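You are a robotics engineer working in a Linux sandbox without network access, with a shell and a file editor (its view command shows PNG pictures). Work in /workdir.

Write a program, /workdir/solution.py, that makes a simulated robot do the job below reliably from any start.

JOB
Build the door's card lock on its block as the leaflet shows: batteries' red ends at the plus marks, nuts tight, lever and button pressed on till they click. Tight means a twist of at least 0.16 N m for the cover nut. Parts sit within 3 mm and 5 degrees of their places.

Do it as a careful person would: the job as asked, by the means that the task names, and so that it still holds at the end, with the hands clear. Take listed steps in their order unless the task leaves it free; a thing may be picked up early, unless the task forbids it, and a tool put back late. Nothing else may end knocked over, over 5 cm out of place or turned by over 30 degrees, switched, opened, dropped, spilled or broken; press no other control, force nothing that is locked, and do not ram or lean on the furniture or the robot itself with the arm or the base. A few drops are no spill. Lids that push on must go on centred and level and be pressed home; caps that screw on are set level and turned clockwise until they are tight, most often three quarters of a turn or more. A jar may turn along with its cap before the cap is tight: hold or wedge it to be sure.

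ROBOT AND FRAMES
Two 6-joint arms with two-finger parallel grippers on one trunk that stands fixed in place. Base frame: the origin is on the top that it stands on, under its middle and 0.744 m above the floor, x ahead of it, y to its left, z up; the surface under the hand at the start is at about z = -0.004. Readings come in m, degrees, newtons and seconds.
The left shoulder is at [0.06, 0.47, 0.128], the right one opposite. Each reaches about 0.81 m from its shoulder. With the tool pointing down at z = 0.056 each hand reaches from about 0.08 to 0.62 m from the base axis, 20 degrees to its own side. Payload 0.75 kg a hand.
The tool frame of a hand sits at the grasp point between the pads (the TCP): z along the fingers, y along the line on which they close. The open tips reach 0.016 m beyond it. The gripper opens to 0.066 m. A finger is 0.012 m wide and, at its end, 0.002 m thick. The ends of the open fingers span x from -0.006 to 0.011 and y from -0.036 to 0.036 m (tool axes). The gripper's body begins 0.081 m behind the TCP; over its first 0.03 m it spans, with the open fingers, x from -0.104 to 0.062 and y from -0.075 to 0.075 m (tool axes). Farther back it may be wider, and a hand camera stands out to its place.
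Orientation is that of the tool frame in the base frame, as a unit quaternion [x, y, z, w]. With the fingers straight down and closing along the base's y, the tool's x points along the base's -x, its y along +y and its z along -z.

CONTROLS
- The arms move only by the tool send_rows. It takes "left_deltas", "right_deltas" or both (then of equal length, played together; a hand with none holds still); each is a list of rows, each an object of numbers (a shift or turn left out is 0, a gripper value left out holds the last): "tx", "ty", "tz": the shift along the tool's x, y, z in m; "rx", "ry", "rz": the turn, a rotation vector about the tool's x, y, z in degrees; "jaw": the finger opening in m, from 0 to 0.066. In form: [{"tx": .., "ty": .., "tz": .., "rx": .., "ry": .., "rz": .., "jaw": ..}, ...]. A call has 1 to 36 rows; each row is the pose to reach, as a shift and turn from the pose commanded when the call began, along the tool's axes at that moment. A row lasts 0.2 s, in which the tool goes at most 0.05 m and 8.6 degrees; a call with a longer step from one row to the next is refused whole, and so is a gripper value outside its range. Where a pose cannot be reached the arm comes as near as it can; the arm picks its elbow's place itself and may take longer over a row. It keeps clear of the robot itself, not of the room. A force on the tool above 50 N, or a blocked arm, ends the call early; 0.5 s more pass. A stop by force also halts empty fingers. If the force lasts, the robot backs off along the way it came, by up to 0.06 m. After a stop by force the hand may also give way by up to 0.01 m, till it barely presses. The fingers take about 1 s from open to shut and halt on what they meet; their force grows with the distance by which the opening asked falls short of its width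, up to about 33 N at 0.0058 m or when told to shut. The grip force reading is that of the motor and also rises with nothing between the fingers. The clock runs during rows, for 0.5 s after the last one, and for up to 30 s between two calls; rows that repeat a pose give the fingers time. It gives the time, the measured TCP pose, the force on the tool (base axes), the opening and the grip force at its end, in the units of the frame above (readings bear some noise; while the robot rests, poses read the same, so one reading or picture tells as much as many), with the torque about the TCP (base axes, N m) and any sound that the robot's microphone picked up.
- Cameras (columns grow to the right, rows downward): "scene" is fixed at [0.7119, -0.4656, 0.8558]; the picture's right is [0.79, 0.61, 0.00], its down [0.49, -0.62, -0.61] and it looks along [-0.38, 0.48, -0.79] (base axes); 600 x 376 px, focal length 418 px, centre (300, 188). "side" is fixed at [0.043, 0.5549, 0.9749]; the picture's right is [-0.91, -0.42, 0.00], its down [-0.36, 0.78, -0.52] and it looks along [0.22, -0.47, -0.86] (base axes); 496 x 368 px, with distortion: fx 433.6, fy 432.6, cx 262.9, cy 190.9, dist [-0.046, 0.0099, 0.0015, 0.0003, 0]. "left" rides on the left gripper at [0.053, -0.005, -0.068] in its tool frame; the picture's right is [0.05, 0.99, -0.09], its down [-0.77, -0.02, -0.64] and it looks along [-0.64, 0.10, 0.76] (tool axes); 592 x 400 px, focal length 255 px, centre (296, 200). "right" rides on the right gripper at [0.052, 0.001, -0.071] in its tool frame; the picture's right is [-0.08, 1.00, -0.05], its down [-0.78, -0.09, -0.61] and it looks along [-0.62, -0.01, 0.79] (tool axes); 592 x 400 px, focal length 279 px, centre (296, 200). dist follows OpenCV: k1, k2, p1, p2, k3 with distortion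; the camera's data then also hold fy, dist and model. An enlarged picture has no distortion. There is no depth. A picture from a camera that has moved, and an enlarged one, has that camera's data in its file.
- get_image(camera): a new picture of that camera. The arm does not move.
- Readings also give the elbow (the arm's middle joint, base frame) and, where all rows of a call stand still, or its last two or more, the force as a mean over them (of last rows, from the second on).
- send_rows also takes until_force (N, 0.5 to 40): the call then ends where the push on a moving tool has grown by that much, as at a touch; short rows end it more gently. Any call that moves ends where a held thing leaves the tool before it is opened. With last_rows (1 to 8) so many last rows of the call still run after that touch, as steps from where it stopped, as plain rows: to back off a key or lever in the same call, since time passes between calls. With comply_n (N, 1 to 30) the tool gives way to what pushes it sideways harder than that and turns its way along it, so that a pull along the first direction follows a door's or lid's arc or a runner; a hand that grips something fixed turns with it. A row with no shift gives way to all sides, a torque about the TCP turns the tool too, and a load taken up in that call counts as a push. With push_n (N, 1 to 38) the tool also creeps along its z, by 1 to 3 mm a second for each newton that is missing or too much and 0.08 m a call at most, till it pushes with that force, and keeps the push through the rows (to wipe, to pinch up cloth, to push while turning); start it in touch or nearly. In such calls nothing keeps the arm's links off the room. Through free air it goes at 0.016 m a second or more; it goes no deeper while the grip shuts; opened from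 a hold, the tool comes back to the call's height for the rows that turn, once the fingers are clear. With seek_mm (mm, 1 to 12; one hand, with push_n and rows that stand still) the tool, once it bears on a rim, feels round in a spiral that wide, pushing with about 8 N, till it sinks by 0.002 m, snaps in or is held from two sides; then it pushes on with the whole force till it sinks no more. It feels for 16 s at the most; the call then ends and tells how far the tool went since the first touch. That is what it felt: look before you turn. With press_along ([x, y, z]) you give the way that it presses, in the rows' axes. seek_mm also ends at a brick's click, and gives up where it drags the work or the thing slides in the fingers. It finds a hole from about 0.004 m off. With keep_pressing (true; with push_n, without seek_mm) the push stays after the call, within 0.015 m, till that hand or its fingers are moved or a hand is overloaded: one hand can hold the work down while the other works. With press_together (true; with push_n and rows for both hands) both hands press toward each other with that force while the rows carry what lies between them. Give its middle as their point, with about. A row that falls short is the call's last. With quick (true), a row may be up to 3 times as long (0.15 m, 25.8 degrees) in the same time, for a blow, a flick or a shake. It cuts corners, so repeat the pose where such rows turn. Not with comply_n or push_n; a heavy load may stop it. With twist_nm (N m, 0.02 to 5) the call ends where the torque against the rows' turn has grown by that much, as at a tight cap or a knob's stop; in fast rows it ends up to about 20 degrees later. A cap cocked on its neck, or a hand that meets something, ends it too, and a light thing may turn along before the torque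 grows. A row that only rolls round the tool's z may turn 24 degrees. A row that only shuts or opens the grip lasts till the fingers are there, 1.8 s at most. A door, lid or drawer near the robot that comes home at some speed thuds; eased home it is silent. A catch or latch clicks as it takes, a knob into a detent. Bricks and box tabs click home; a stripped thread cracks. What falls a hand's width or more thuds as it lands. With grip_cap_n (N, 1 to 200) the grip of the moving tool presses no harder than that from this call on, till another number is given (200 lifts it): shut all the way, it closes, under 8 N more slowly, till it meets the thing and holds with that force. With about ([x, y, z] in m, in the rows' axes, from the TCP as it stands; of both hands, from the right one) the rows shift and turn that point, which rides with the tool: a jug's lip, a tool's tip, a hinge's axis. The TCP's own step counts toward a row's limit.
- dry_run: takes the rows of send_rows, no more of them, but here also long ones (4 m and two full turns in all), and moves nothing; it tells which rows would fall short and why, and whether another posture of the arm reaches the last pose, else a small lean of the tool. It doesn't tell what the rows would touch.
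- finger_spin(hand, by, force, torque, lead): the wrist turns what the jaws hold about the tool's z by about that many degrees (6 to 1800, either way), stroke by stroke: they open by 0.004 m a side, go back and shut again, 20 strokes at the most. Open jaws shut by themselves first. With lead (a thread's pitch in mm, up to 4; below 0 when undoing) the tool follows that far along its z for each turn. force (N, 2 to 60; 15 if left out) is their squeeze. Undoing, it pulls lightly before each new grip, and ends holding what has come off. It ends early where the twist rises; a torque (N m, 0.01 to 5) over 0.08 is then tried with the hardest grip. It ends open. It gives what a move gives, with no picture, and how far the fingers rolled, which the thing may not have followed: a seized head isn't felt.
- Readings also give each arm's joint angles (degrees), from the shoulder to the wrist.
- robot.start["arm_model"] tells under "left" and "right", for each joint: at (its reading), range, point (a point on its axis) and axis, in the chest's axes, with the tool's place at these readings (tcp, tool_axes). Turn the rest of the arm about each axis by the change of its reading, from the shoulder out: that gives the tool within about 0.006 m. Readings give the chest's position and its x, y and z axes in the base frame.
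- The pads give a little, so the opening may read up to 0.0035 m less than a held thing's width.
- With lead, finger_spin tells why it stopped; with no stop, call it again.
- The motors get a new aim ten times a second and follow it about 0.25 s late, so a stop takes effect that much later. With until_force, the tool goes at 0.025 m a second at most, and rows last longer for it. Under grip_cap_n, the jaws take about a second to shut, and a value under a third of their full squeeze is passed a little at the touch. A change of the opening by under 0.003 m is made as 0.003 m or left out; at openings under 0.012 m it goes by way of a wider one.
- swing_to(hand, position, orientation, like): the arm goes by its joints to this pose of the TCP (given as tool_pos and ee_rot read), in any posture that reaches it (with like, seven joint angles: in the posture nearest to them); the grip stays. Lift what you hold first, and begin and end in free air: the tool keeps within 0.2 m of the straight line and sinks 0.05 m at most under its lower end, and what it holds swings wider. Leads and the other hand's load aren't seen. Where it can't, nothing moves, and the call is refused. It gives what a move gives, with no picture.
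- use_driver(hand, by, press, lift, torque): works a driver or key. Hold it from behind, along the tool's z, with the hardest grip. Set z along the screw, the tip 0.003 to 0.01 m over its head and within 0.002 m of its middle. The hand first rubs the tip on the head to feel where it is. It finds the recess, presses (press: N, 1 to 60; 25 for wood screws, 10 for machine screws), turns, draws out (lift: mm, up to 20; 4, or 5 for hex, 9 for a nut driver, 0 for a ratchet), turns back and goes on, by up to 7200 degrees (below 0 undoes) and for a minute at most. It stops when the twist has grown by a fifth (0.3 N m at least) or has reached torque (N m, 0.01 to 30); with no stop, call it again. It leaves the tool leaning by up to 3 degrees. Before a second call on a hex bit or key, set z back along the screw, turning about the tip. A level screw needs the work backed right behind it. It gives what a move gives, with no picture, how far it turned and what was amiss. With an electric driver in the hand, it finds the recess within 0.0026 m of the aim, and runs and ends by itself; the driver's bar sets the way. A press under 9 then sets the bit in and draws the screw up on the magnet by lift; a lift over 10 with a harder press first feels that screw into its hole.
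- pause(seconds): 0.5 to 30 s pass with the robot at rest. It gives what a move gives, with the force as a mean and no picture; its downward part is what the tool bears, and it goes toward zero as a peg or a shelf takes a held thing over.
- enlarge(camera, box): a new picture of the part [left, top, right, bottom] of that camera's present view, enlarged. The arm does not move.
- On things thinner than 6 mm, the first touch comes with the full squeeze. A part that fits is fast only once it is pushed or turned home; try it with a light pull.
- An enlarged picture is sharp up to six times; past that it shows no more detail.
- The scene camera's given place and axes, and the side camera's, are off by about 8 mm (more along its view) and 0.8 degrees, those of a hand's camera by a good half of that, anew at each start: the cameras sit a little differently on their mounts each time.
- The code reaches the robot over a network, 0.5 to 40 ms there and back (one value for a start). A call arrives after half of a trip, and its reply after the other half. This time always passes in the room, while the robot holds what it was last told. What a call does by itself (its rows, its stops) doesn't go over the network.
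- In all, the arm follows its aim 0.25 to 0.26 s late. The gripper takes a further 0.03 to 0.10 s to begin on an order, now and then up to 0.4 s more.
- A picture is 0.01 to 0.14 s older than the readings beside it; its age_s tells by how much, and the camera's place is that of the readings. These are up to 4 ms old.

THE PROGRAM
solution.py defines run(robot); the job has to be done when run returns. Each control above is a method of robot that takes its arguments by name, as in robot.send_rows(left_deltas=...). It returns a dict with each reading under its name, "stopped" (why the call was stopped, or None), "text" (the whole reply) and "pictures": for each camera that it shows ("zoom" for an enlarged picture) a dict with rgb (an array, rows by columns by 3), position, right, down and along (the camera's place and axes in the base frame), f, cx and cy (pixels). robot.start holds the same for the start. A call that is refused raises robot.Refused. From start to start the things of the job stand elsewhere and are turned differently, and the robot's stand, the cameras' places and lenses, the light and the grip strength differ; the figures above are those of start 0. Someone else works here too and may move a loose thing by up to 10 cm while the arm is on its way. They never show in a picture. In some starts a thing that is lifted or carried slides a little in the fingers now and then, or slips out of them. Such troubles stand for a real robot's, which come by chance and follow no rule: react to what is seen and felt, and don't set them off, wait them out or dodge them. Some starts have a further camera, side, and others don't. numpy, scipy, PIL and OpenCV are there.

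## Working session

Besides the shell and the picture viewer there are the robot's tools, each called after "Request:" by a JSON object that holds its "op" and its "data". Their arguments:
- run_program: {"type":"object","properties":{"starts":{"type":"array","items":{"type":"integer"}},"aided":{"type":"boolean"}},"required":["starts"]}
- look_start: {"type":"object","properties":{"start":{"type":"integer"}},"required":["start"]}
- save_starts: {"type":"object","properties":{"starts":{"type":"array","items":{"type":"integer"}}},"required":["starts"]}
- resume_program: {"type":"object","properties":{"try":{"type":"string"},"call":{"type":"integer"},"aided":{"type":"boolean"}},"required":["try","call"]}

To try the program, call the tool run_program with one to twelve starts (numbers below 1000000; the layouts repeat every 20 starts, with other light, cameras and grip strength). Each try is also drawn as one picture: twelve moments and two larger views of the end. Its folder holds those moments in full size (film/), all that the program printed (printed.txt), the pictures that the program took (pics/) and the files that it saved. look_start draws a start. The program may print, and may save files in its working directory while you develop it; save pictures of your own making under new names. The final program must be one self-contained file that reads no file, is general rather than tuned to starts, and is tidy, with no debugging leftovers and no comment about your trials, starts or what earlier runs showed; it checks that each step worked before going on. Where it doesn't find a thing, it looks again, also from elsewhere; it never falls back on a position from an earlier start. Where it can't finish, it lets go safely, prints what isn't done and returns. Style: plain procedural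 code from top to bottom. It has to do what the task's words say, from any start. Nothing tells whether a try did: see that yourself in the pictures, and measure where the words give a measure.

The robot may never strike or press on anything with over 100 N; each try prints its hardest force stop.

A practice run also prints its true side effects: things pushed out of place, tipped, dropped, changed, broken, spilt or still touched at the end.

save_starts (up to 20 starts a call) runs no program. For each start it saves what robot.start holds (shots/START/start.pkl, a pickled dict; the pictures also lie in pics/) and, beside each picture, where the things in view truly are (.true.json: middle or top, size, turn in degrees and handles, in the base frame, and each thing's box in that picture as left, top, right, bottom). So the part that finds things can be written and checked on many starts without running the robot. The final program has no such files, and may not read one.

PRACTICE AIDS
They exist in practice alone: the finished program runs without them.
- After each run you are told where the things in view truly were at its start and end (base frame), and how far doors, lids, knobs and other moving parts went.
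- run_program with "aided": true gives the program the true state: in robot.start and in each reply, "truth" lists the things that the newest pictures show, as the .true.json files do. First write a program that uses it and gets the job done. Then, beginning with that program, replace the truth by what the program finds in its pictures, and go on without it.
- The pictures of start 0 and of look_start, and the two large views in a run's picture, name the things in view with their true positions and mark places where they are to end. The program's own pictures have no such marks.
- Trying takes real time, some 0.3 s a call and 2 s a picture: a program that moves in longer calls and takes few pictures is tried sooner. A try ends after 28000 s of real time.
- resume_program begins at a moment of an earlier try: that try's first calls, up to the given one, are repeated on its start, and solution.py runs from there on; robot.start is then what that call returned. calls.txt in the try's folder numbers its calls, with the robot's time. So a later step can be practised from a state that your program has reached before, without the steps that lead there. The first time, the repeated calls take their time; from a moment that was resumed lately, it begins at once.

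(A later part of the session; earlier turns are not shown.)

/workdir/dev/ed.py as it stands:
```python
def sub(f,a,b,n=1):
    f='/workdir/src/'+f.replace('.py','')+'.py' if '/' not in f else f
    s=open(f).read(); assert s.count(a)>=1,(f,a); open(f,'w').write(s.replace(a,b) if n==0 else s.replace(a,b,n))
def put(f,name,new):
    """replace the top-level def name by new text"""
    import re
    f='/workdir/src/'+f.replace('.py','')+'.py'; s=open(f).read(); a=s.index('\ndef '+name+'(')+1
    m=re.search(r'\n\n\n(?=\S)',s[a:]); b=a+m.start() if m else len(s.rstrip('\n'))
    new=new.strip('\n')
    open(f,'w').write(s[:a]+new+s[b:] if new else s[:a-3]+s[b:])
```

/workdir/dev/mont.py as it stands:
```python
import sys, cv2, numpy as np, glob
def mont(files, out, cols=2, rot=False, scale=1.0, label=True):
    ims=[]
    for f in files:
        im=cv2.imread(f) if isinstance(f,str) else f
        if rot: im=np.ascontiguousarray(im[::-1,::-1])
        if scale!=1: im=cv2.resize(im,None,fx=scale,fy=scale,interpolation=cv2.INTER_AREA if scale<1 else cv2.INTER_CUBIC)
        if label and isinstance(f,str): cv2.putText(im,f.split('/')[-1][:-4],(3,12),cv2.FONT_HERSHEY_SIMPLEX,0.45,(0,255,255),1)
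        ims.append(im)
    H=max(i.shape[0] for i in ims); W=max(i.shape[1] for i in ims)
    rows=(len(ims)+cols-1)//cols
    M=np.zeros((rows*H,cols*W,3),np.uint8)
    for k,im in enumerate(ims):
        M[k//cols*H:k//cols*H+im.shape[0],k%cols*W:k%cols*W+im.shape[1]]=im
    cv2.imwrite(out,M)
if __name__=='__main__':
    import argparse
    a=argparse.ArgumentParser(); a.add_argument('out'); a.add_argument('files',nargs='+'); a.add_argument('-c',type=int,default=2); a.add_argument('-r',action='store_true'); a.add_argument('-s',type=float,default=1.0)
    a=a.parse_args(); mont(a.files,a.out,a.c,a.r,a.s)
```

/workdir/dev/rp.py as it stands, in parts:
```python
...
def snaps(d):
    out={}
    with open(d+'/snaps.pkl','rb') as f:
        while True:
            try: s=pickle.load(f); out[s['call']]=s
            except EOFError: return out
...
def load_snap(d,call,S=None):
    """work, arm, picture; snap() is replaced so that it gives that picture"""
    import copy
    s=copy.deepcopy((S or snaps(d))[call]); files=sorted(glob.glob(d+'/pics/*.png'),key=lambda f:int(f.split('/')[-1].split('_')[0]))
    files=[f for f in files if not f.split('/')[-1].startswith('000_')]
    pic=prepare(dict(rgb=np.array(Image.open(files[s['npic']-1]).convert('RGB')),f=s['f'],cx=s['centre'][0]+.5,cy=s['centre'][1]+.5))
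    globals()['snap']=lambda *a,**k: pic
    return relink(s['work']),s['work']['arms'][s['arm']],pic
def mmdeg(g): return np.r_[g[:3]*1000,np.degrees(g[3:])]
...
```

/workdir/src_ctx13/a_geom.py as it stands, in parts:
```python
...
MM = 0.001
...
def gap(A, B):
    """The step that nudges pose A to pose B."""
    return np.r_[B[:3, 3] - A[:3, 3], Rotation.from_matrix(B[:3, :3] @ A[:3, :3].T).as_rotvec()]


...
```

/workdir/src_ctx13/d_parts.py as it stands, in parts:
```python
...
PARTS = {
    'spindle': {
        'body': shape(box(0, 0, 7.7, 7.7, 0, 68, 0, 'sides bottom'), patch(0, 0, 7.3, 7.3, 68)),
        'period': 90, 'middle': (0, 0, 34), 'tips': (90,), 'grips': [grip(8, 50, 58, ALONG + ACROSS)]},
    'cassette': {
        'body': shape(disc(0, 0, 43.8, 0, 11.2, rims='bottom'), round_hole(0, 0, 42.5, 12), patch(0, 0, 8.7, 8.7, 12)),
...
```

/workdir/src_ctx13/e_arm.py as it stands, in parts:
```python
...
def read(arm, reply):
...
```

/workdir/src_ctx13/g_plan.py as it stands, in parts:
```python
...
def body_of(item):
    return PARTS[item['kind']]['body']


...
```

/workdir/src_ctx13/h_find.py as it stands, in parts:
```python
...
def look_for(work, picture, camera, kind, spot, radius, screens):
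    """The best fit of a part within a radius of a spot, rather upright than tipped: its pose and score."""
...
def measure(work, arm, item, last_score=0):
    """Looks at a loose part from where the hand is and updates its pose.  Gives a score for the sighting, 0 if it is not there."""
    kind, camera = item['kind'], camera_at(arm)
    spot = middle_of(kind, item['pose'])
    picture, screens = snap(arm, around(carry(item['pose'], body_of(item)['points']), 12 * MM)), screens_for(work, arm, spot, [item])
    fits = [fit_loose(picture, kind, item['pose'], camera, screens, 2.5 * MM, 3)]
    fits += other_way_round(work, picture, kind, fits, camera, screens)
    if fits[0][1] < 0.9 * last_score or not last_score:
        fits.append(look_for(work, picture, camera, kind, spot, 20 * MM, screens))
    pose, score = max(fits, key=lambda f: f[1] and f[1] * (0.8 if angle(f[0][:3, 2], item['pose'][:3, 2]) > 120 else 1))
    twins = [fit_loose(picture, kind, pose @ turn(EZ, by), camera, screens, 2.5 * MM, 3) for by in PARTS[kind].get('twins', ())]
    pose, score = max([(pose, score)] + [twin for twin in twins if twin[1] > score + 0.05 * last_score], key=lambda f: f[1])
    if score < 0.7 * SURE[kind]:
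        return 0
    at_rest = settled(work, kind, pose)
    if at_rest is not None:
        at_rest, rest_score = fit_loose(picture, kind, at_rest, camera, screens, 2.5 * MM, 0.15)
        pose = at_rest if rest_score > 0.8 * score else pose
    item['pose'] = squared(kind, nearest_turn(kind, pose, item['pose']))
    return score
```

```bash
cd /workdir && grep -E "^\[(49[0-9]|5[0-9][0-9]) " runs/053_start149/log.txt | cut -c1-190; cd runs/053_start149; rm -f ../../v/a.png; python3 ../../dev/mont.py ../../v/a.png o0518_c_battery.jpg o0525_m_battery.jpg o0531_h_battery.jpg o0533_h_battery.jpg o0535_h_battery.jpg o0537_h_battery.jpg -c 3 -s 0.8
```

```text
[490 730s]   feel  err [-0.18  0.72  1.6   0.19 -0.07  0.01] F [-1.7 -6.1  4.1] z 15.5
[491 731s]   relax moved [ 0.   -0.1  -0.1  -0.01  0.1   0.15] F [0.1 6.2 0.6]
[492 732s]   jaw 55.0 -> 54.7 tips -55.0 F [ 1.5  5.2 -1. ]
[493 734s]   feel  err [-1.16 -2.12 -0.22 -0.22  0.47  0.26] F [-0.9 -0.5 -4.4] z 29.4
[494 735s]   glide err [-0.16 -2.93 -0.72 -0.35  0.09  0.17] F [ 0.   1.8 -4.6] z 30.9
[496 737s]   glide err [0.14 0.12 2.85 0.25 0.02 0.  ] F [ 0.2  0.6 -5.5] z 66.1
[496 737s] plan battery right w 14.0 tilt -8 direct q [76. 37. 76.  4. 74. 24.] cpu 0.4
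[497 739s]   jaw 27.0 -> 26.6 tips -4.3 F [ 0.9 -0.5 -4.5]
[498 744s]   travel right err [ 0.6  -0.15 -2.54 -0.17  0.07  0.15] q [76. 34. 72.  3. 81. 25.] took 6
[499 744s]  measure battery True share 0.61 moved [-0.35  0.04 -0.06 -0.    0.    0.11] tilt 0.0 rest -0.1
[500 746s]   glide err [ 0.61  0.73  2.39 -0.01 -0.05 -0.12] F [0.9 1.6 3.3] z 36.8
[501 746s]  measure battery True share 0.58 moved [ 0.1  -0.05  0.21  0.   -0.    0.12] tilt 0.0 rest 0.2
[502 748s]   glide err [-0.44  1.06  0.89  0.09 -0.11 -0.04] F [1.1 2.  3.6] z 17.1
[503 749s]   glide err [-0.43  0.18 -0.91 -0.02  0.15  0.18] F [0.6 0.9 2.4] z 15.3
[504 750s]   jaw 0.0 -> 12.6 tips -55.1 F [1.3 4.2 4.9]
[505 753s]   feel  err [-0.46 -0.22 -0.37  0.11  0.01  0.1 ] F [ 0.2 -1.1 -5.7] z 26.5
[506 754s]   glide err [-0.43 -1.2  -0.57  0.14  0.12  0.36] F [-0.3 -0.3 -5.4] z 62.3
[507 754s]  held share 0.74/0.74 open 12.6 moved [-0.21 -0.    0.2  -0.01  0.02  0.08]
[508 762s]   travel right err [ 0.83  0.17  1.07  0.21 -0.03  0.08] q [ 50.  41.  50.   5.  83. 134.] took 7
[509 762s]  held share 0.73/0.74 open 12.6 moved [ 0.04 -0.02 -0.04 -0.    0.13 -0.  ]
[509 762s]  lock share 0.55/0.55 trim [-0.47 -1.55 -0.62 -0.02 -0.04 -0.3 ]
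[510 764s]   glide err [-0.88 -0.59 -0.32  0.17 -0.04 -0.49] F [1.8 2.4 3.4] z 95.6
[511 764s]  held share 0.82/0.83 open 12.6 moved [ 0.03  0.01 -0.03  0.01  0.12 -0.04]
[511 764s]  lock share 0.54/0.00 trim [ 0.17  0.14 -0.26 -0.   -0.   -0.03]
[512 766s]   glide err [-1.41 -1.15 -1.48 -0.6   0.42 -0.11] F [ -9.6 -12.6  -3.1] z 91.2
[513 768s]   glide err [ 0.01  0.37  0.73  0.08 -0.2   0.09] F [11.6 15.5  1.8] z 91.0
[514 770s]   feel  err [ 1.75 -0.09  0.92 -0.   -0.18  0.1 ] F [-5.4 -6.9  1.6] z 83.3
[515 772s]   jaw 19.0 -> 18.5 tips 13.3 F [-0.8  0.   2.8]
[516 774s]   feel  err [ 1.35  0.03 -0.99  0.09 -0.01 -0.31] F [ 0.9  1.  -5.5] z 96.2
[517 776s]   glide err [-1.04  0.42 -5.59 -0.2   0.34 -0.42] F [-5.7 -6.7 -3.8] z 117.6
[518 776s]  lock share 0.31/0.32 trim [0.14 0.15 0.36 0.07 0.01 0.  ]
[518 776s] SEATED battery share 0.34/0.43 score 0.43 off [-0.78  0.89 10.78 -0.01 -1.53 -0.05] False
[519 784s]   travel right err [ 0.91  1.69  4.09  0.17 -0.24 -0.08] q [57. 30. 58. -8. 79. 24.] took 8
[520 784s]  lock share 0.39/0.39 trim [ 0.22  0.54 -0.18  0.15  0.07  0.03]
[520 784s] SEATED battery share 0.16/0.63 score 0.63 off [-0.27  1.64 10.83 -0.03 -2.4  -1.22] False
[520 784s] TROUBLE the battery does not sit as it should ['do_step', 'check_seated']
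[520 784s] STEP 9 battery cpu 94
[520 784s] plan battery right w 14.0 tilt -8 direct q [ 51.  44.  49.   3.  83. 137.] cpu 0.3
[521 787s]   jaw 27.0 -> 27.0 tips 108.4 F [ 8.7 14.1  3.7]
[522 792s]   travel right err [-0.17 -0.86  1.47  0.12  0.01 -0.12] q [ 51.  44.  39.   3.  92. 137.] took 9
[523 792s]  measure battery True share 0.83 moved [ 0.49  0.98 -1.47  2.11  0.04  1.37] tilt 0.5 rest 58.2
[524 795s]   glide err [-0.63 -0.42 -1.25 -0.22 -0.23  0.47] F [12.3 16.   1.4] z 102.8
[525 795s]  measure battery True share 0.86 moved [ 0.39  0.03 -0.    0.51  0.02 -0.  ] tilt 0.1 rest 58.3
[526 797s]   glide err [ 0.17  1.22  3.85  0.58 -0.09 -0.01] F [ 9.2 12.5  0.8] z 89.3
[527 798s]   glide err [-0.21  0.74  0.75  0.36 -0.04 -0.04] F [1.7 2.2 4.9] z 86.2
[528 800s]   jaw 0.0 -> 12.6 tips 15.1 F [ 0.3 -0.1  3.7]
[529 802s]   feel  err [ 0.84  0.53 -0.7  -0.18 -0.18  0.02] F [-0.3 -0.8 -5.5] z 96.3
[530 804s]   glide err [ 0.79 -0.58 -2.8  -0.25  0.08 -0.05] F [-10.3 -13.1  -4.5] z 130.2
[531 804s]  held share 0.76/0.76 open 12.6 moved [ 0.07 -0.    0.16  0.    0.09 -0.02]
[532 806s]   travel right err [ 3.06  0.64 18.22  1.58 -1.05 -0.39] q [ 50.  40.  49.   5.  83. 135.] took 2
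[533 806s]  held share 0.64/0.67 open 12.6 moved [ 0.05  0.02 -0.18  0.02 -0.18 -0.15]
[533 806s]  lock share 0.23/0.19 trim [0. 0. 0. 0. 0. 0.]
[534 809s]   travel right err [ -0.74  -0.27 -13.01  -1.07   0.53   0.24] q [ 54.  34.  65.   4.  75. 138.] took 3
[535 809s]  held share 0.82/0.87 open 12.6 moved [-0.05  0.02 -0.1  -0.03 -0.41  0.23]
[535 809s]  lock share 0.22/0.27 trim [0. 0. 0. 0. 0. 0.]
[536 812s]   travel right err [-0.76 -0.   -2.84 -0.52  0.37 -0.13] q [ 57.  29.  72.   5.  73. 141.] took 3
[537 812s]  held share 0.81/0.84 open 12.6 moved [-0.07 -0.03  0.08 -0.01 -0.27  0.04]
[537 812s]  lock share 0.28/0.46 trim [16.03 -3.25 -0.17  0.48 -0.17  1.72]
[538 816s]   glide err [-0.08  0.06  2.85  0.28 -0.24  0.  ] F [-10.  -11.8  -3.9] z 111.4
[539 818s]   glide err [ 0.6  -1.16 -1.38  0.    0.05 -0.21] F [2.3 2.  2.5] z 95.2
[540 818s]  held share 0.74/0.76 open 12.6 moved [ 0.01 -0.06 -0.05 -0.01 -0.13  0.07]
[540 818s]  lock share 0.46/0.00 trim [-0.37 -0.11 -0.07 -0.01  0.01  0.  ]
[541 820s]   glide err [-0.76  0.   -2.59 -0.16  0.15 -0.05] F [4.5 6.3 3.5] z 90.7
[542 821s]   glide err [-0.72 -0.88 -0.99 -0.2   0.4   0.03] F [-0.3 -0.6  1.4] z 89.9
[543 823s]   glide err [0.36 0.52 2.24 0.06 0.2  0.37] F [-0.9 -0.8 -5.5] z 98.7
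[544 825s]   glide err [ 0.53 -0.61  1.82  0.03 -0.17  0.29] F [10.3 13.   0.5] z 95.1
[545 827s]   glide err [-0.28 -1.74 -2.41 -0.5   0.    0.16] F [-1.3 -2.7  1.3] z 88.5
[546 829s]   glide err [-1.14  1.42 -1.17  0.17 -0.07 -0.03] F [-0.6  1.  -5.9] z 95.3
[547 830s]   glide err [-1.08 -0.26  1.52 -0.01  0.17 -0.02] F [10.7 13.8  0. ] z 94.8
[548 832s]   glide err [ 0.45 -0.26  1.53  0.28  0.02  0.09] F [1.2 2.2 2.9] z 92.4
[549 834s]   feel  err [ 1.07  0.97  1.52  0.23 -0.19 -0.1 ] F [2.4 1.8 5.5] z 84.5
[550 836s]   feel  err [-0.41  0.44 -0.9  -0.01 -0.04  0.2 ] F [-0.1  0.1  3.8] z 83.2
[551 837s]   PRESS 2 err [-0.81  0.43 -0.51 -0.23  0.05  0.03] F [0.3 0.2 7.2]
[552 838s]   relax moved [ 0.    0.    0.1   0.14  0.03 -0.11] F [-3.6 -4.6 -2. ]
[553 839s]   jaw 19.0 -> 18.5 tips 12.9 F [-4.7 -5.  -2.5]
[554 841s]   feel  err [ 0.59  0.52  1.02  0.12 -0.17  0.12] F [ 2.1  3.9 -4.3] z 97.8
[555 843s]   glide err [ 0.68 -0.11 -0.27  0.33 -0.32 -0.21] F [-1.1  0.9 -5.3] z 122.5
[556 843s]  lock share 0.34/0.37 trim [-0.26 -0.   -0.16  0.03 -0.   -0.49]
[556 843s] SEATED battery share 0.37/0.84 score 0.84 off [ 0.29  0.97  7.56  0.   -0.64  0.5 ] False
[557 846s]   jaw 3.0 -> 3.2 tips 54.2 F [-1.5 -1.2 -4.9]
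[558 847s]   travel right err [ 0.48  0.57 -0.12 -0.11  0.01 -0.03] q [ 50.  34.  63.  10.  71. 133.] took 2
[559 847s]  lock share 0.26/0.38 trim [-14.77   1.38   0.38   0.04  -0.05  -1.35]
[560 850s]   glide err [-0.16  0.98  1.37  0.1  -0.15 -0.2 ] F [-4.9 -4.3 -0.7] z 99.9
[561 852s]   glide err [ 0.63 -0.03 -0.13  0.1  -0.06  0.27] F [-8.1 -8.1 -1.9] z 98.4
[562 854s]   feel  err [-0.8   0.06 -0.65 -0.11  0.21  0.03] F [1.3 1.9 3.7] z 86.9
[563 855s]   PRESS 8 err [-0.38  0.46 -0.45  0.08 -0.03  0.08] F [-2.2 -2.6 15.5]
[564 856s]   relax moved [-0.09  0.1   0.2   0.14  0.   -0.12] F [-1.2 -2.7  0.8]
[565 858s]   feel  err [-0.48 -0.02  0.37 -0.18  0.18  0.17] F [ 1.2  1.6 -5.1] z 98.9
[566 860s]   glide err [ 0.34 -1.02 -1.24 -0.19  0.38  0.05] F [-10.5 -12.8  -2.6] z 97.3
[567 862s]   glide err [-0.25 -0.21  0.05 -0.3  -0.19 -0.04] F [ 9.2 11.3 -0.1] z 98.6
[568 865s]   feel  err [ 0.73  0.33  0.45 -0.01 -0.16  0.05] F [2.4 2.3 3.9] z 88.0
[569 867s]   PRESS 16 err [ 0.04  0.06 -0.54  0.1   0.21  0.04] F [ 0.8 -0.8 25.5]
[570 868s]   relax moved [ 0.01  0.2   0.4   0.14  0.01 -0.01] F [-2.7 -2.4 -1.1]
[571 870s]   feel  err [-0.44  0.29  2.06  0.25 -0.27  0.15] F [ 2.2  2.8 -4.2] z 100.6
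[572 872s]   glide err [-0.09  0.26  0.67  0.23 -0.19 -0.17] F [10.  11.3  0.7] z 99.2
[573 875s]   feel  err [0.17 0.41 0.96 0.1  0.14 0.02] F [0.8 1.3 3.5] z 88.5
[574 877s]   PRESS 16 err [ 0.29  0.02 -0.54  0.21  0.08 -0.03] F [-0.1  0.4 27.3]
[575 878s]   relax moved [-0.1   0.1   0.4   0.07  0.07  0.  ] F [-1.9 -1.6  0.5]
[576 880s]   feel  err [-0.61  0.17  1.57 -0.03 -0.02 -0.03] F [ 4.5  5.4 -3.7] z 100.1
[577 882s]   glide err [-1.52  0.97  0.19 -0.14  0.22  0.2 ] F [ -9.8 -10.6  -2.5] z 121.8
[578 882s]  lock share 0.31/0.35 trim [ 0.21  0.1  -0.22  0.01  0.02  0.  ]
[578 882s] SEATED battery share 0.30/0.38 score 0.23 off [-1.1  -0.01  6.2  -0.02 -1.91 -0.8 ] False
[578 882s] STEP 10 cover cpu 103
[578 882s] plan cover left w 36.00000000000001 tilt 0 direct q [ 69.  47.  49.   3.  82. -29.] cpu 0.2
[579 889s]   travel right err [ 0.78 -0.25 -0.02  0.06 -0.08  0.13] q [ 12. -24. 117.  -1.  86. -12.] took 7
[580 895s]   travel left err [ 1.18  0.24 -0.48 -0.13 -0.02  0.33] q [ 69.  46.  41.   3.  91. -28.] took 6
[581 895s]  measure cover True share 0.78 moved [ 0.43  1.5   2.35  0.57  0.18 -0.08] tilt 0.1 rest 1.9
[582 897s]   glide err [-1.98  0.35 -1.59  0.21  0.24 -0.18] F [ 0.8 -2.9  3.4] z 73.6
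[583 897s]  measure cover True share 0.70 moved [-0.3  -0.29  0.4  -0.04  0.   -0.03] tilt 0.2 rest 2.2
[584 900s]   glide err [-0.67 -0.82  0.11  0.04 -0.06 -0.15] F [ 0.3 -2.3  4.4] z 58.9
[585 901s]   glide err [-0.18 -0.72 -0.27 -0.02 -0.19 -0.16] F [  6.3 -18.1  -0.1] z 58.5
[586 902s]   jaw 0.0 -> 35.5 tips -10.1 F [  6.7 -17.2   0.8]
[587 904s]   feel  err [ 1.13 -1.78 13.71 -1.22 -0.45  0.09] F [ 1.8 -4.2 -4.9] z 85.3
[588 907s]   glide err [ 0.93 -0.76  2.88 -0.53 -0.3   0.12] F [-5.3 14.2 -5.2] z 110.5
[589 907s]  held share 0.73/0.74 open 35.5 moved [-0.01 -0.23  0.25  0.28 -0.11  0.03]
[591 917s]   travel left err [-0.59 -0.29  7.09 -1.06 -0.55 -0.01] q [ 54.  26.  62.   4.  90. 144.] took 10
[592 917s]  held share 0.79/0.79 open 35.5 moved [-0.01 -0.1   0.02  0.15 -0.02 -0.02]
[592 917s]  lock share 0.54/0.54 trim [-1.92  0.85 -0.72  0.   -0.01  0.13]
[593 922s]   glide err [-0.61 -0.55 -3.06  0.47  0.48  0.11] F [-10.6  11.5  -6.9] z 170.2
[594 924s]   glide err [-0.19  0.13  2.79 -0.28 -0.18 -0.3 ] F [ 14.1 -15.9   0.7] z 136.0
[595 924s]  held share 0.77/0.77 open 35.5 moved [ 0.   -0.02 -0.01  0.04 -0.   -0.  ]
[595 924s]  lock share 0.00/0.00 trim [0. 0. 0. 0. 0. 0.]
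[596 926s]   glide err [-0.15  0.68 -1.58  0.02  0.05  0.03] F [ 2.4 -3.5  1.3] z 128.5
[597 928s]   glide err [-0.15  0.88  0.12  0.02  0.05  0.22] F [-3.9  4.3 -2.2] z 127.8
[598 930s]   feel  err [-0.2  -0.46 -0.7  -0.05  0.12  0.24] F [ 4.1 -3.5  3.4] z 117.5
[599 931s]   glide err [-1.09 -0.26 -0.78  0.17  0.32  0.04] F [-10.6  11.   -3.2] z 117.4
```

View /workdir/v/a.png

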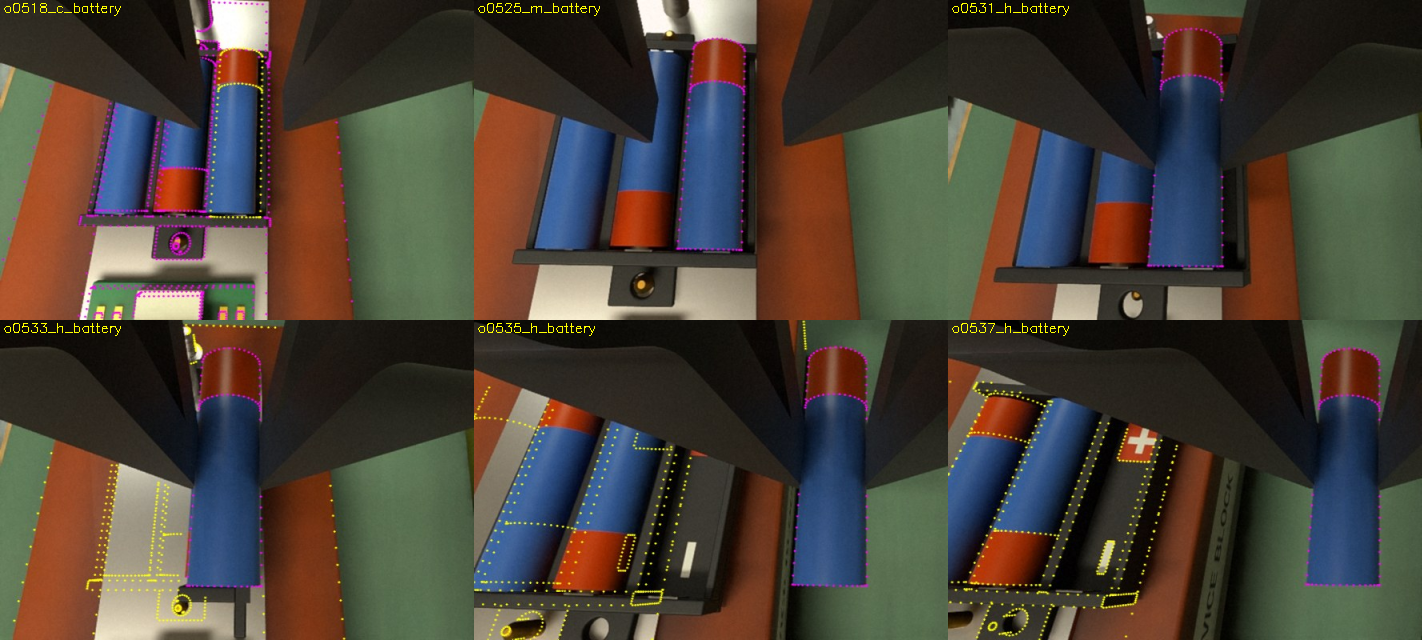

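```bash
cd /workdir && grep -E "^\[(39[5-9]|4[0-9][0-9]) " runs/053_start146/log.txt | grep -v -E "glide|feel" | cut -c1-200 | head -70; cat src/f_look.py | head -120
```

```text
[397 704s]  lock share 0.51/0.51 trim [-0.24 -0.47 -0.25 -0.12  0.04  0.04]
[397 704s] SEATED battery share 0.63/0.67 score 0.65 off [ 0.05  0.22 -0.06 -0.   -0.06 -0.  ] False
[397 704s] STEP 10 cover cpu 70
[397 704s] plan cover left w 36.00000000000001 tilt -16 direct q [ 72.  40.  62.  -4.  94. -20.] cpu 0.2
[398 710s]   travel right err [ 1.1  -0.03  1.54 -0.1  -0.13  0.01] q [ 13. -23. 116.  -2.  89. -12.] took 7
[399 716s]   travel left err [ 1.05 -1.36  0.13 -0.12 -0.    0.14] q [ 72.  39.  56.  -4. 102. -20.] took 5
[400 716s]  measure cover True share 0.52 moved [ -0.27  -5.98  -1.42   0.33   0.07 179.82] tilt 0.0 rest -0.5
[400 716s] plan cover left w 36.00000000000001 tilt -16 direct q [ 67.  21.  96.  11.  51. 149.] cpu 0.2
[401 724s]   travel left err [-2.33  0.34  0.43 -0.13  0.43  0.21] q [ 67.  18.  92.  10.  59. 151.] took 8
[402 724s]  measure cover True share 0.56 moved [-0.11 -0.23  0.29 -0.01 -0.    0.17] tilt 0.0 rest -0.2
[404 726s]  measure cover True share 0.51 moved [ 0.19  0.27  0.13 -0.   -0.   -0.06] tilt 0.0 rest -0.1
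[409 734s]   jaw 0.0 -> 35.6 tips -14.7 F [-2.   5.1  0. ]
[412 738s]  held share 0.45/0.46 open 35.6 moved [-0.37 -0.05  0.1   0.2  -0.1   0.04]
[413 741s]   travel left err [-0.8   0.46 -0.29  0.12 -0.22  0.17] q [ 60.  20.  74.  10.  75. 145.] took 3
[414 741s]  held share 0.44/0.45 open 35.6 moved [-0.08 -0.04  0.06  0.09  0.01  0.02]
[414 741s]  lock share 0.40/0.42 trim [-0.98  0.3   2.25  0.05  0.15 -0.4 ]
[417 748s]  held share 0.43/0.43 open 35.6 moved [-0.05  0.1  -0.1  -0.07 -0.17 -0.08]
[417 748s]  lock share 0.37/0.00 trim [ 0.26 -0.02  0.08 -0.   -0.01  0.02]
[422 757s]  held share 0.30/0.46 open 35.6 moved [-1.7  -0.08 -0.7   0.07 -2.77  0.06]
[422 757s]  lock share 0.74/0.00 trim [ 0.24 -0.02  0.08 -0.   -0.01  0.01]
[427 765s]  held share 0.44/0.44 open 35.6 moved [-0.06  0.02 -0.01 -0.01 -0.09 -0.02]
[427 765s]  lock share 0.66/0.00 trim [ 0.07 -0.    0.02 -0.   -0.    0.01]
[432 772s]  held share 0.36/0.45 open 35.6 moved [-1.14  0.04 -0.58 -0.04 -1.97 -0.04]
[432 772s]  lock share 0.74/0.00 trim [ 0.   -0.    0.   -0.    0.    0.01]
[437 780s]  held share 0.36/0.45 open 35.6 moved [-0.79 -0.02 -0.52  0.03 -2.13  0.  ]
[437 780s]  lock share 0.69/0.00 trim [-0.03  0.   -0.01 -0.    0.    0.01]
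[442 788s]  held share 0.26/0.44 open 35.6 moved [-1.95  0.03 -1.26  0.03 -3.69 -0.07]
[442 788s]  lock share 0.44/0.00 trim [ 0.12 -0.01 -0.1   0.   -0.    0.01]
[447 797s]  held share 0.31/0.48 open 35.6 moved [-1.41 -0.04 -0.88  0.02 -2.55  0.05]
[447 797s]  lock share 0.81/0.00 trim [ 0.04 -0.    0.01 -0.   -0.    0.  ]
[452 805s]  held share 0.47/0.47 open 35.6 moved [-0.5   0.05 -0.02 -0.01 -0.51 -0.04]
[452 805s]  lock share 0.83/0.00 trim [-0.03  0.   -0.01 -0.    0.    0.  ]
[455 811s] TROUBLE the cover won't go into its place ['do_step', 'bring', 'insert', 'enter']
[456 812s]   jaw 0.0 -> 35.6 tips 52.9 F [0.7 1.  5. ]
[458 820s]   travel left err [-0.73 -2.44  0.59 -0.27  0.13  0.1 ] q [ 63.  17. 101.  26.  41. 135.] took 5
[459 820s]  held share 0.47/0.47 open 35.6 moved [-0.19 -0.   -0.06 -0.03 -0.28  0.  ]
[462 825s]   relax moved [ 0.19 -0.11  0.01  0.04 -0.07 -0.05] F [ 0.2 -0.7 -5.4]
[463 826s]   jaw 41.0 -> 40.5 tips -15.1 F [-0.2 -0.3 -3.9]
[467 832s] STEP 10 cover cpu 79
[467 832s] plan cover left w 36.00000000000001 tilt -16 direct q [ 66.  24.  91.  10.  53. 149.] cpu 0.2
[468 834s]   travel left err [ 0.3  -0.65  0.52 -0.47 -0.14 -0.1 ] q [ 66.  21.  87.  10.  60. 150.] took 3
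[469 834s]  measure cover True share 0.56 moved [-1.06 -0.52 -0.36  0.   -0.01 -0.14] tilt 0.0 rest -0.4
[471 837s]  measure cover True share 0.43 moved [-0.22  0.59  0.09 -0.01  0.    0.12] tilt 0.0 rest -0.3
[473 841s]   jaw 0.0 -> 35.6 tips -15.0 F [ 0.2 -0.7  6. ]
[476 845s]  held share 0.46/0.46 open 35.6 moved [-0.2  -0.07  0.1   0.19 -0.11  0.15]
[477 847s]   travel left err [ 1.18  0.19  2.3  -0.   -0.32  0.47] q [ 59.  20.  74.  10.  75. 146.] took 2
[478 847s]  held share 0.45/0.45 open 35.6 moved [-0.06 -0.01  0.07  0.03  0.03  0.01]
[478 847s]  lock share 0.41/0.42 trim [-0.76  0.53  1.67  0.04  0.01 -0.47]
[481 854s]  held share 0.43/0.43 open 35.6 moved [-0.03  0.02 -0.06  0.03 -0.12 -0.03]
[481 854s]  lock share 0.53/0.00 trim [ 0.   -0.    0.   -0.    0.    0.01]
[486 862s]  held share 0.37/0.44 open 35.6 moved [-1.19  0.01 -0.51 -0.05 -1.94  0.04]
[486 862s]  lock share 0.66/0.00 trim [ 0.14 -0.01  0.04 -0.   -0.    0.01]
[491 871s]  held share 0.33/0.45 open 35.6 moved [-1.42 -0.04 -0.68  0.08 -2.44  0.04]
[491 871s]  lock share 0.64/0.00 trim [ 0.1  -0.01  0.03 -0.   -0.    0.01]
[496 879s]  held share 0.40/0.42 open 35.6 moved [-0.05  0.    0.06  0.03 -0.31 -0.02]
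[496 879s]  lock share 0.71/0.00 trim [ 0.02 -0.    0.01 -0.   -0.    0.01]

# ---------------------------------------------------------------- looking through the hand cameras

def camera_at(arm):
    return tool_at(arm) @ arm['mount']


def view_pose(arm, spot, yaw, tilt, roll, far):
    """The tool's pose that has a spot at a distance in the part of the camera's view that the fingers leave free."""
    facing = turn(EZ, yaw) @ turn(EX, roll) @ turn(EY, tilt) @ DOWN
    return shift(spot - carry(facing @ arm['mount'], unit(np.array([0, -0.38, 1])) * far)) @ facing


def snap(arm, points=None, most=6.0):
    """A picture from the hand's camera; given points (base frame), enlarged to the part of the view that holds them."""
    robot, name, size = arm['robot'], arm['name'], arm['size']
    if points is None:
        return prepare(robot.get_image(camera=name)['pictures'][name])
    lens = {'f': arm['lens']['f'], 'centre': np.array([arm['lens']['cx'], arm['lens']['cy']])}
    at = np.clip(project(lens, carry(inverse(camera_at(arm)), points)), 0, size)
    half = size / 2 * np.clip((np.ptp(at, axis=0) / size).max(), 1 / most, 0.95)
    middle = np.clip((at.min(0) + at.max(0)) / 2, half, size - half)
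    return prepare(robot.enlarge(camera=name, box=[float(v) for v in (*(middle - half), *(middle + half))])['pictures']['zoom'])


def side_by_side(left, right):
    """Two adjoining pictures as one, with the brighter one dimmed to match the other."""
    a, b = left[:, -2:].astype(float), right[:, :2].astype(float)
    usable = (np.maximum(a, b) < 245) & (np.minimum(a, b) > 20)
    gain = np.median(a[usable] / b[usable]) if usable.any() else 1
    return np.hstack([left * min(1 / gain, 1), right * min(gain, 1)]).astype(np.uint8)


def panorama(arm):
    """The half of the camera's view that the fingers leave free, at twice the size."""
    width, height = (int(v) // 2 for v in arm['size'])
    left, right = (arm['robot'].enlarge(camera=arm['name'], box=[x, 0, x + width, height])['pictures']['zoom'] for x in (0, width))
    return prepare(dict(left, rgb=side_by_side(left['rgb'], right['rgb'])))


def around(points, margin):
    """The points, each pushed out by a margin along all three axes."""
    return (np.reshape(points, (-1, 1, 3)) + np.vstack([np.eye(3), -np.eye(3)]) * margin).reshape(-1, 3)


def finger_screen(arm):
    return shape(*finger_pieces(arm['opening'], FINGER)), inverse(arm['mount']), 1.0 * MM


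def find_mount(arm):
    """Corrects the camera's given place on the gripper from the look of the fingers."""
    fingers, given = shape(*finger_pieces(arm['opening'], FINGER[:2], (0, 1, 3, 4, 7))), inverse(arm['mount'])
    pictures = [snap(arm, around(carry(tool_at(arm), fingers['points']), 6 * MM), 2.0)]
    facing = frame(np.diag([1, -1, -1]), carry(given, (0, 0, 0.012)))
    tries = search(pictures[0], fingers, [shift(0, 0, d * MM) @ given for d in range(-20, 21, 2)], facing, 0.016, 0.5 * MM, keep=8)
    fits = [fit(pictures, fingers, pose, reach=2 * MM, prior=stiffness(10, 10, 0.4, 0.4), expected=given) for _, pose in tries]
    pose, share, _ = max(fits, key=lambda f: f[1], default=(given, 0, None))
    if share > 0.45:
        arm['mount'] = inverse(pose)
    return share > 0.45


def find_block(arm, picture, guess, radius, yaws):
    """The block's pose in the camera's frame, sought round a guess (base frame), with its share and firmness."""
    seen, screens = inverse(camera_at(arm)) @ guess, [finger_screen(arm)]
    tries = search(picture, BLOCK, [seen @ turn(EZ, yaw) for yaw in yaws], seen, radius, max(radius / 45, 1.5 * MM), screens, 6)
    fits = [fit([picture], BLOCK, pose, screens, min(12 * MM, radius / 2)) for _, pose in tries]
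    return max(fits, key=lambda f: f[1], default=(seen, 0, None))


def calibrate_arms(work):
    """Finds the joints' offsets, the shoulders' shifts and the block's pose that best explain all views of the block."""
    arms, first = list(work['arms'].values()), work['block']

    def misses(x):
        for arm, y in zip(arms, x[:18].reshape(2, 9)):
            arm['offsets'], arm['base'] = y[:6], y[6:] * MM
        work['block'] = nudge(first, np.r_[x[18:21] * MM, 0, 0, np.radians(x[21])])
        steps = np.array([gap(work['block'], tool_at(arm, q) @ arm['mount'] @ seen) for arm, q, seen in work['views']])
        steps = steps / np.r_[[0.7 * MM] * 3, np.radians([0.3, 0.3, 0.15])]
        return np.r_[steps.ravel(), x[:18] / np.tile([0.7, 0.7, 0.7, 2.5, 2.5, 3, 2, 2, 1.5], 2)]

    start = np.r_[np.concatenate([np.r_[arm['offsets'], arm['base'] / MM] for arm in arms]), np.zeros(4)]
    misses(least_squares(misses, start, loss='soft_l1', f_scale=2).x)
```

```bash
cd /workdir && cat > /tmp/e1.py <<'EOF'
exec(open('/workdir/dev/ed.py').read())
sub('h_find',"fits.append(look_for(work, picture, camera, kind, spot, 20 * MM, screens))","fits.append(look_for(work, picture, camera, kind, spot, max(20 * MM, 0.7 * body_of(item)['radius']), screens))")
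EOF
python3 /tmp/e1.py; cat dev/base.py; cat > /tmp/t1.py <<'EOF'
exec(open('/workdir/dev/rp.py').read())
import time
print({k:round(v['body']['radius']*1000) for k,v in PARTS.items()})
d='runs/053_start146'; S=snaps(d)
for c in (400,402,404,469):
    work,arm,pic=load_snap(d,c,S); item=[i for i in work['items'] if i['kind']=='cover'][0]; p=item['pose']
    t=time.process_time(); s=measure(work,arm,item); print(c,round(s,2),mmdeg(gap(p,item['pose'])).round(1),'cpu',round(time.process_time()-t,1))
EOF
python3 /tmp/t1.py
```

```text
import sys, pickle, json, glob, time
sys.path.insert(0,'/workdir/dev')
for _f in sorted(glob.glob('/workdir/src/[a-y]_*.py')): exec(compile(open(_f).read(),_f,'exec'))
from mont import mont
np.set_printoptions(precision=2,suppress=True,linewidth=200)
def campose(p): 
    R=np.stack([p['right'],p['down'],p['along']],1); u,_,v=np.linalg.svd(R); return frame(u@v,p['position'])
def overlay(pic, items, screens=(), scale=1.0, rot=True):
    im=cv2.cvtColor(pic['rgb'],cv2.COLOR_RGB2BGR); im=cv2.resize(im,None,fx=scale,fy=scale,interpolation=cv2.INTER_CUBIC)
    cols=[(255,0,255),(0,255,255),(255,255,0),(0,128,255),(0,255,0)]
    for k,(body,pose) in enumerate(items):
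        P,A,_=seen_edges(body,pose,screens); P=carry(pose,P); at=(project(pic,P)+0.5)*scale-0.5
        for u,z in zip(at,P[:,2]):
            if z>0 and np.abs(u).max()<5000: cv2.circle(im,(int(round(u[0]*16)),int(round(u[1]*16))),12,cols[k%5],-1,cv2.LINE_AA,4)
    return np.ascontiguousarray(im[::-1,::-1]) if rot else im
def rectify(pic,pose,x0,x1,y0,y1,z,res):
    xs=np.arange(x0,x1,res); ys=np.arange(y1,y0,-res); X,Y=np.meshgrid(xs,ys)
    P=carry(pose,np.stack([X,Y,0*X+z],-1)*MM); 
    u=project(pic,P).astype(np.float32)
    return cv2.remap(cv2.cvtColor(pic['rgb'],cv2.COLOR_RGB2BGR),u[...,0],u[...,1],cv2.INTER_CUBIC)
def grid(im,x0,x1,y0,y1,res,step):
    im=im.copy()
    for x in np.arange(np.ceil(x0/step)*step,x1,step):
        u=int(round((x-x0)/res)); im[:,u:u+1]=(im[:,u:u+1]*0.6+np.array([255,0,0])*0.4).astype(np.uint8); cv2.putText(im,f'{x:g}',(u+1,10),0,0.33,(0,0,255),1)
    for y in np.arange(np.ceil(y0/step)*step,y1,step):
        v=int(round((y1-y)/res)); im[v:v+1]=(im[v:v+1]*0.6+np.array([255,0,0])*0.4).astype(np.uint8); cv2.putText(im,f'{y:g}',(0,v-1),0,0.33,(0,0,255),1)
    return im
def calibrate(make, P, free, views, rounds=(1.0,0.6,0.35,0.25,0.2), verbose=True):
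    """views: list of [pictures, pose, screens]"""
    P=dict(P)
    for width in rounds:
        width*=MM
        body=make(P); H=np.eye(len(free))/2.0**2; g=np.zeros(len(free)); sc=[]
        alts=[]
        for k in free:
            Q=dict(P); Q[k]+=0.01; b=make(Q)
            if len(b['edges'])!=len(body['edges']): Q[k]-=0.02; alts.append((make(Q),-0.01))
            else: alts.append((b,0.01))
        for v in views:
            pr,ex=(v[3]['prior'],v[3]['expected']) if isinstance(v[3],dict) and 'prior' in v[3] else (stiffness(20,20,20,20),v[1])
            v[1],s,_=fit(v[0],body,v[1],v[2],reach=3*width,prior=pr,expected=ex); sc.append(s)
            m=match_edges(v[0],body,v[1],v[2],2.5*width)
            if m is None or s<0.2: continue
            d,w,J=misfit(m,v[1],width); eye=inverse(v[1])[:3,3]; p0=outline(body,eye)[0][m[5]]
            A=np.stack([(((outline(b,eye)[0][m[5]]-p0)@v[1][:3,:3].T)*J[:,:3]).sum(1)/e for b,e in alts],1)
            W=w/(2*m[4])**2
            JJ=(J.T*W)@J+pr; JA=(J.T*W)@A
            H+=(A.T*W)@A-JA.T@np.linalg.solve(JJ,JA); g+=(A.T*W)@d-JA.T@np.linalg.solve(JJ,(J.T*W)@d-pr@gap(v[1],ex))
        st=-np.linalg.solve(H,g)
        for k,x in zip(free,st): P[k]+=float(x)
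    if verbose:
        sd=np.sqrt(np.diag(np.linalg.inv(H)))
        print('share',np.round(np.percentile(sc,[0,25,50,100]),2),len(sc),' '.join(f'{k}={P[k]:.2f}({s:.2f})' for k,s in zip(free,sd)))
    return P
def old_finger_screen(cam_in_tool, opening=0.066):
    pcs=[]
    for s in (1,-1):
        o=opening/2
        N=np.array([[0,-s,0,-o+0.006],[0,0,1,0.021],[0,0,-1,0.09],[1,0,0.17,0.014],[-1,0,0.17,0.014],[0,s,0.75,o+0.022]])
        pcs.append({'edges':np.zeros((0,13)),'planes':N,'slack':0})
    return [(shape(*pcs),inverse(cam_in_tool),0)]
def toolpose(r,h): return frame(Rotation.from_quat(r[h+'_ee_rot']).as_matrix(),r[h+'_tool_pos'])
from PIL import Image
def load_pic(path):
    j=json.load(open(path.replace('.png','.json'))); j['rgb']=np.array(Image.open(path).convert('RGB')); return prepare(j)
def mmdeg(g): return np.r_[g[:3]*1000,np.degrees(g[3:])]
def load_state(path): return pickle.load(open(path,'rb'))
{'spindle': 34, 'cassette': 23, 'bush': 14, 'wheel': 17, 'motor': 25, 'circuit': 31, 'holder': 40, 'battery': 25, 'cover': 155, 'nut': 13, 'lever': 63, 'button': 16}
400 0.52 [ -0.3  -6.   -1.4   0.3   0.1 179.8] cpu 0.4
402 0.56 [-0.1 -0.2  0.3 -0.  -0.   0.2] cpu 0.4
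404 0.51 [ 0.2  0.3  0.1 -0.  -0.  -0.1] cpu 0.4
469 0.56 [-1.1 -0.5 -0.4  0.  -0.  -0.1] cpu 0.4
```

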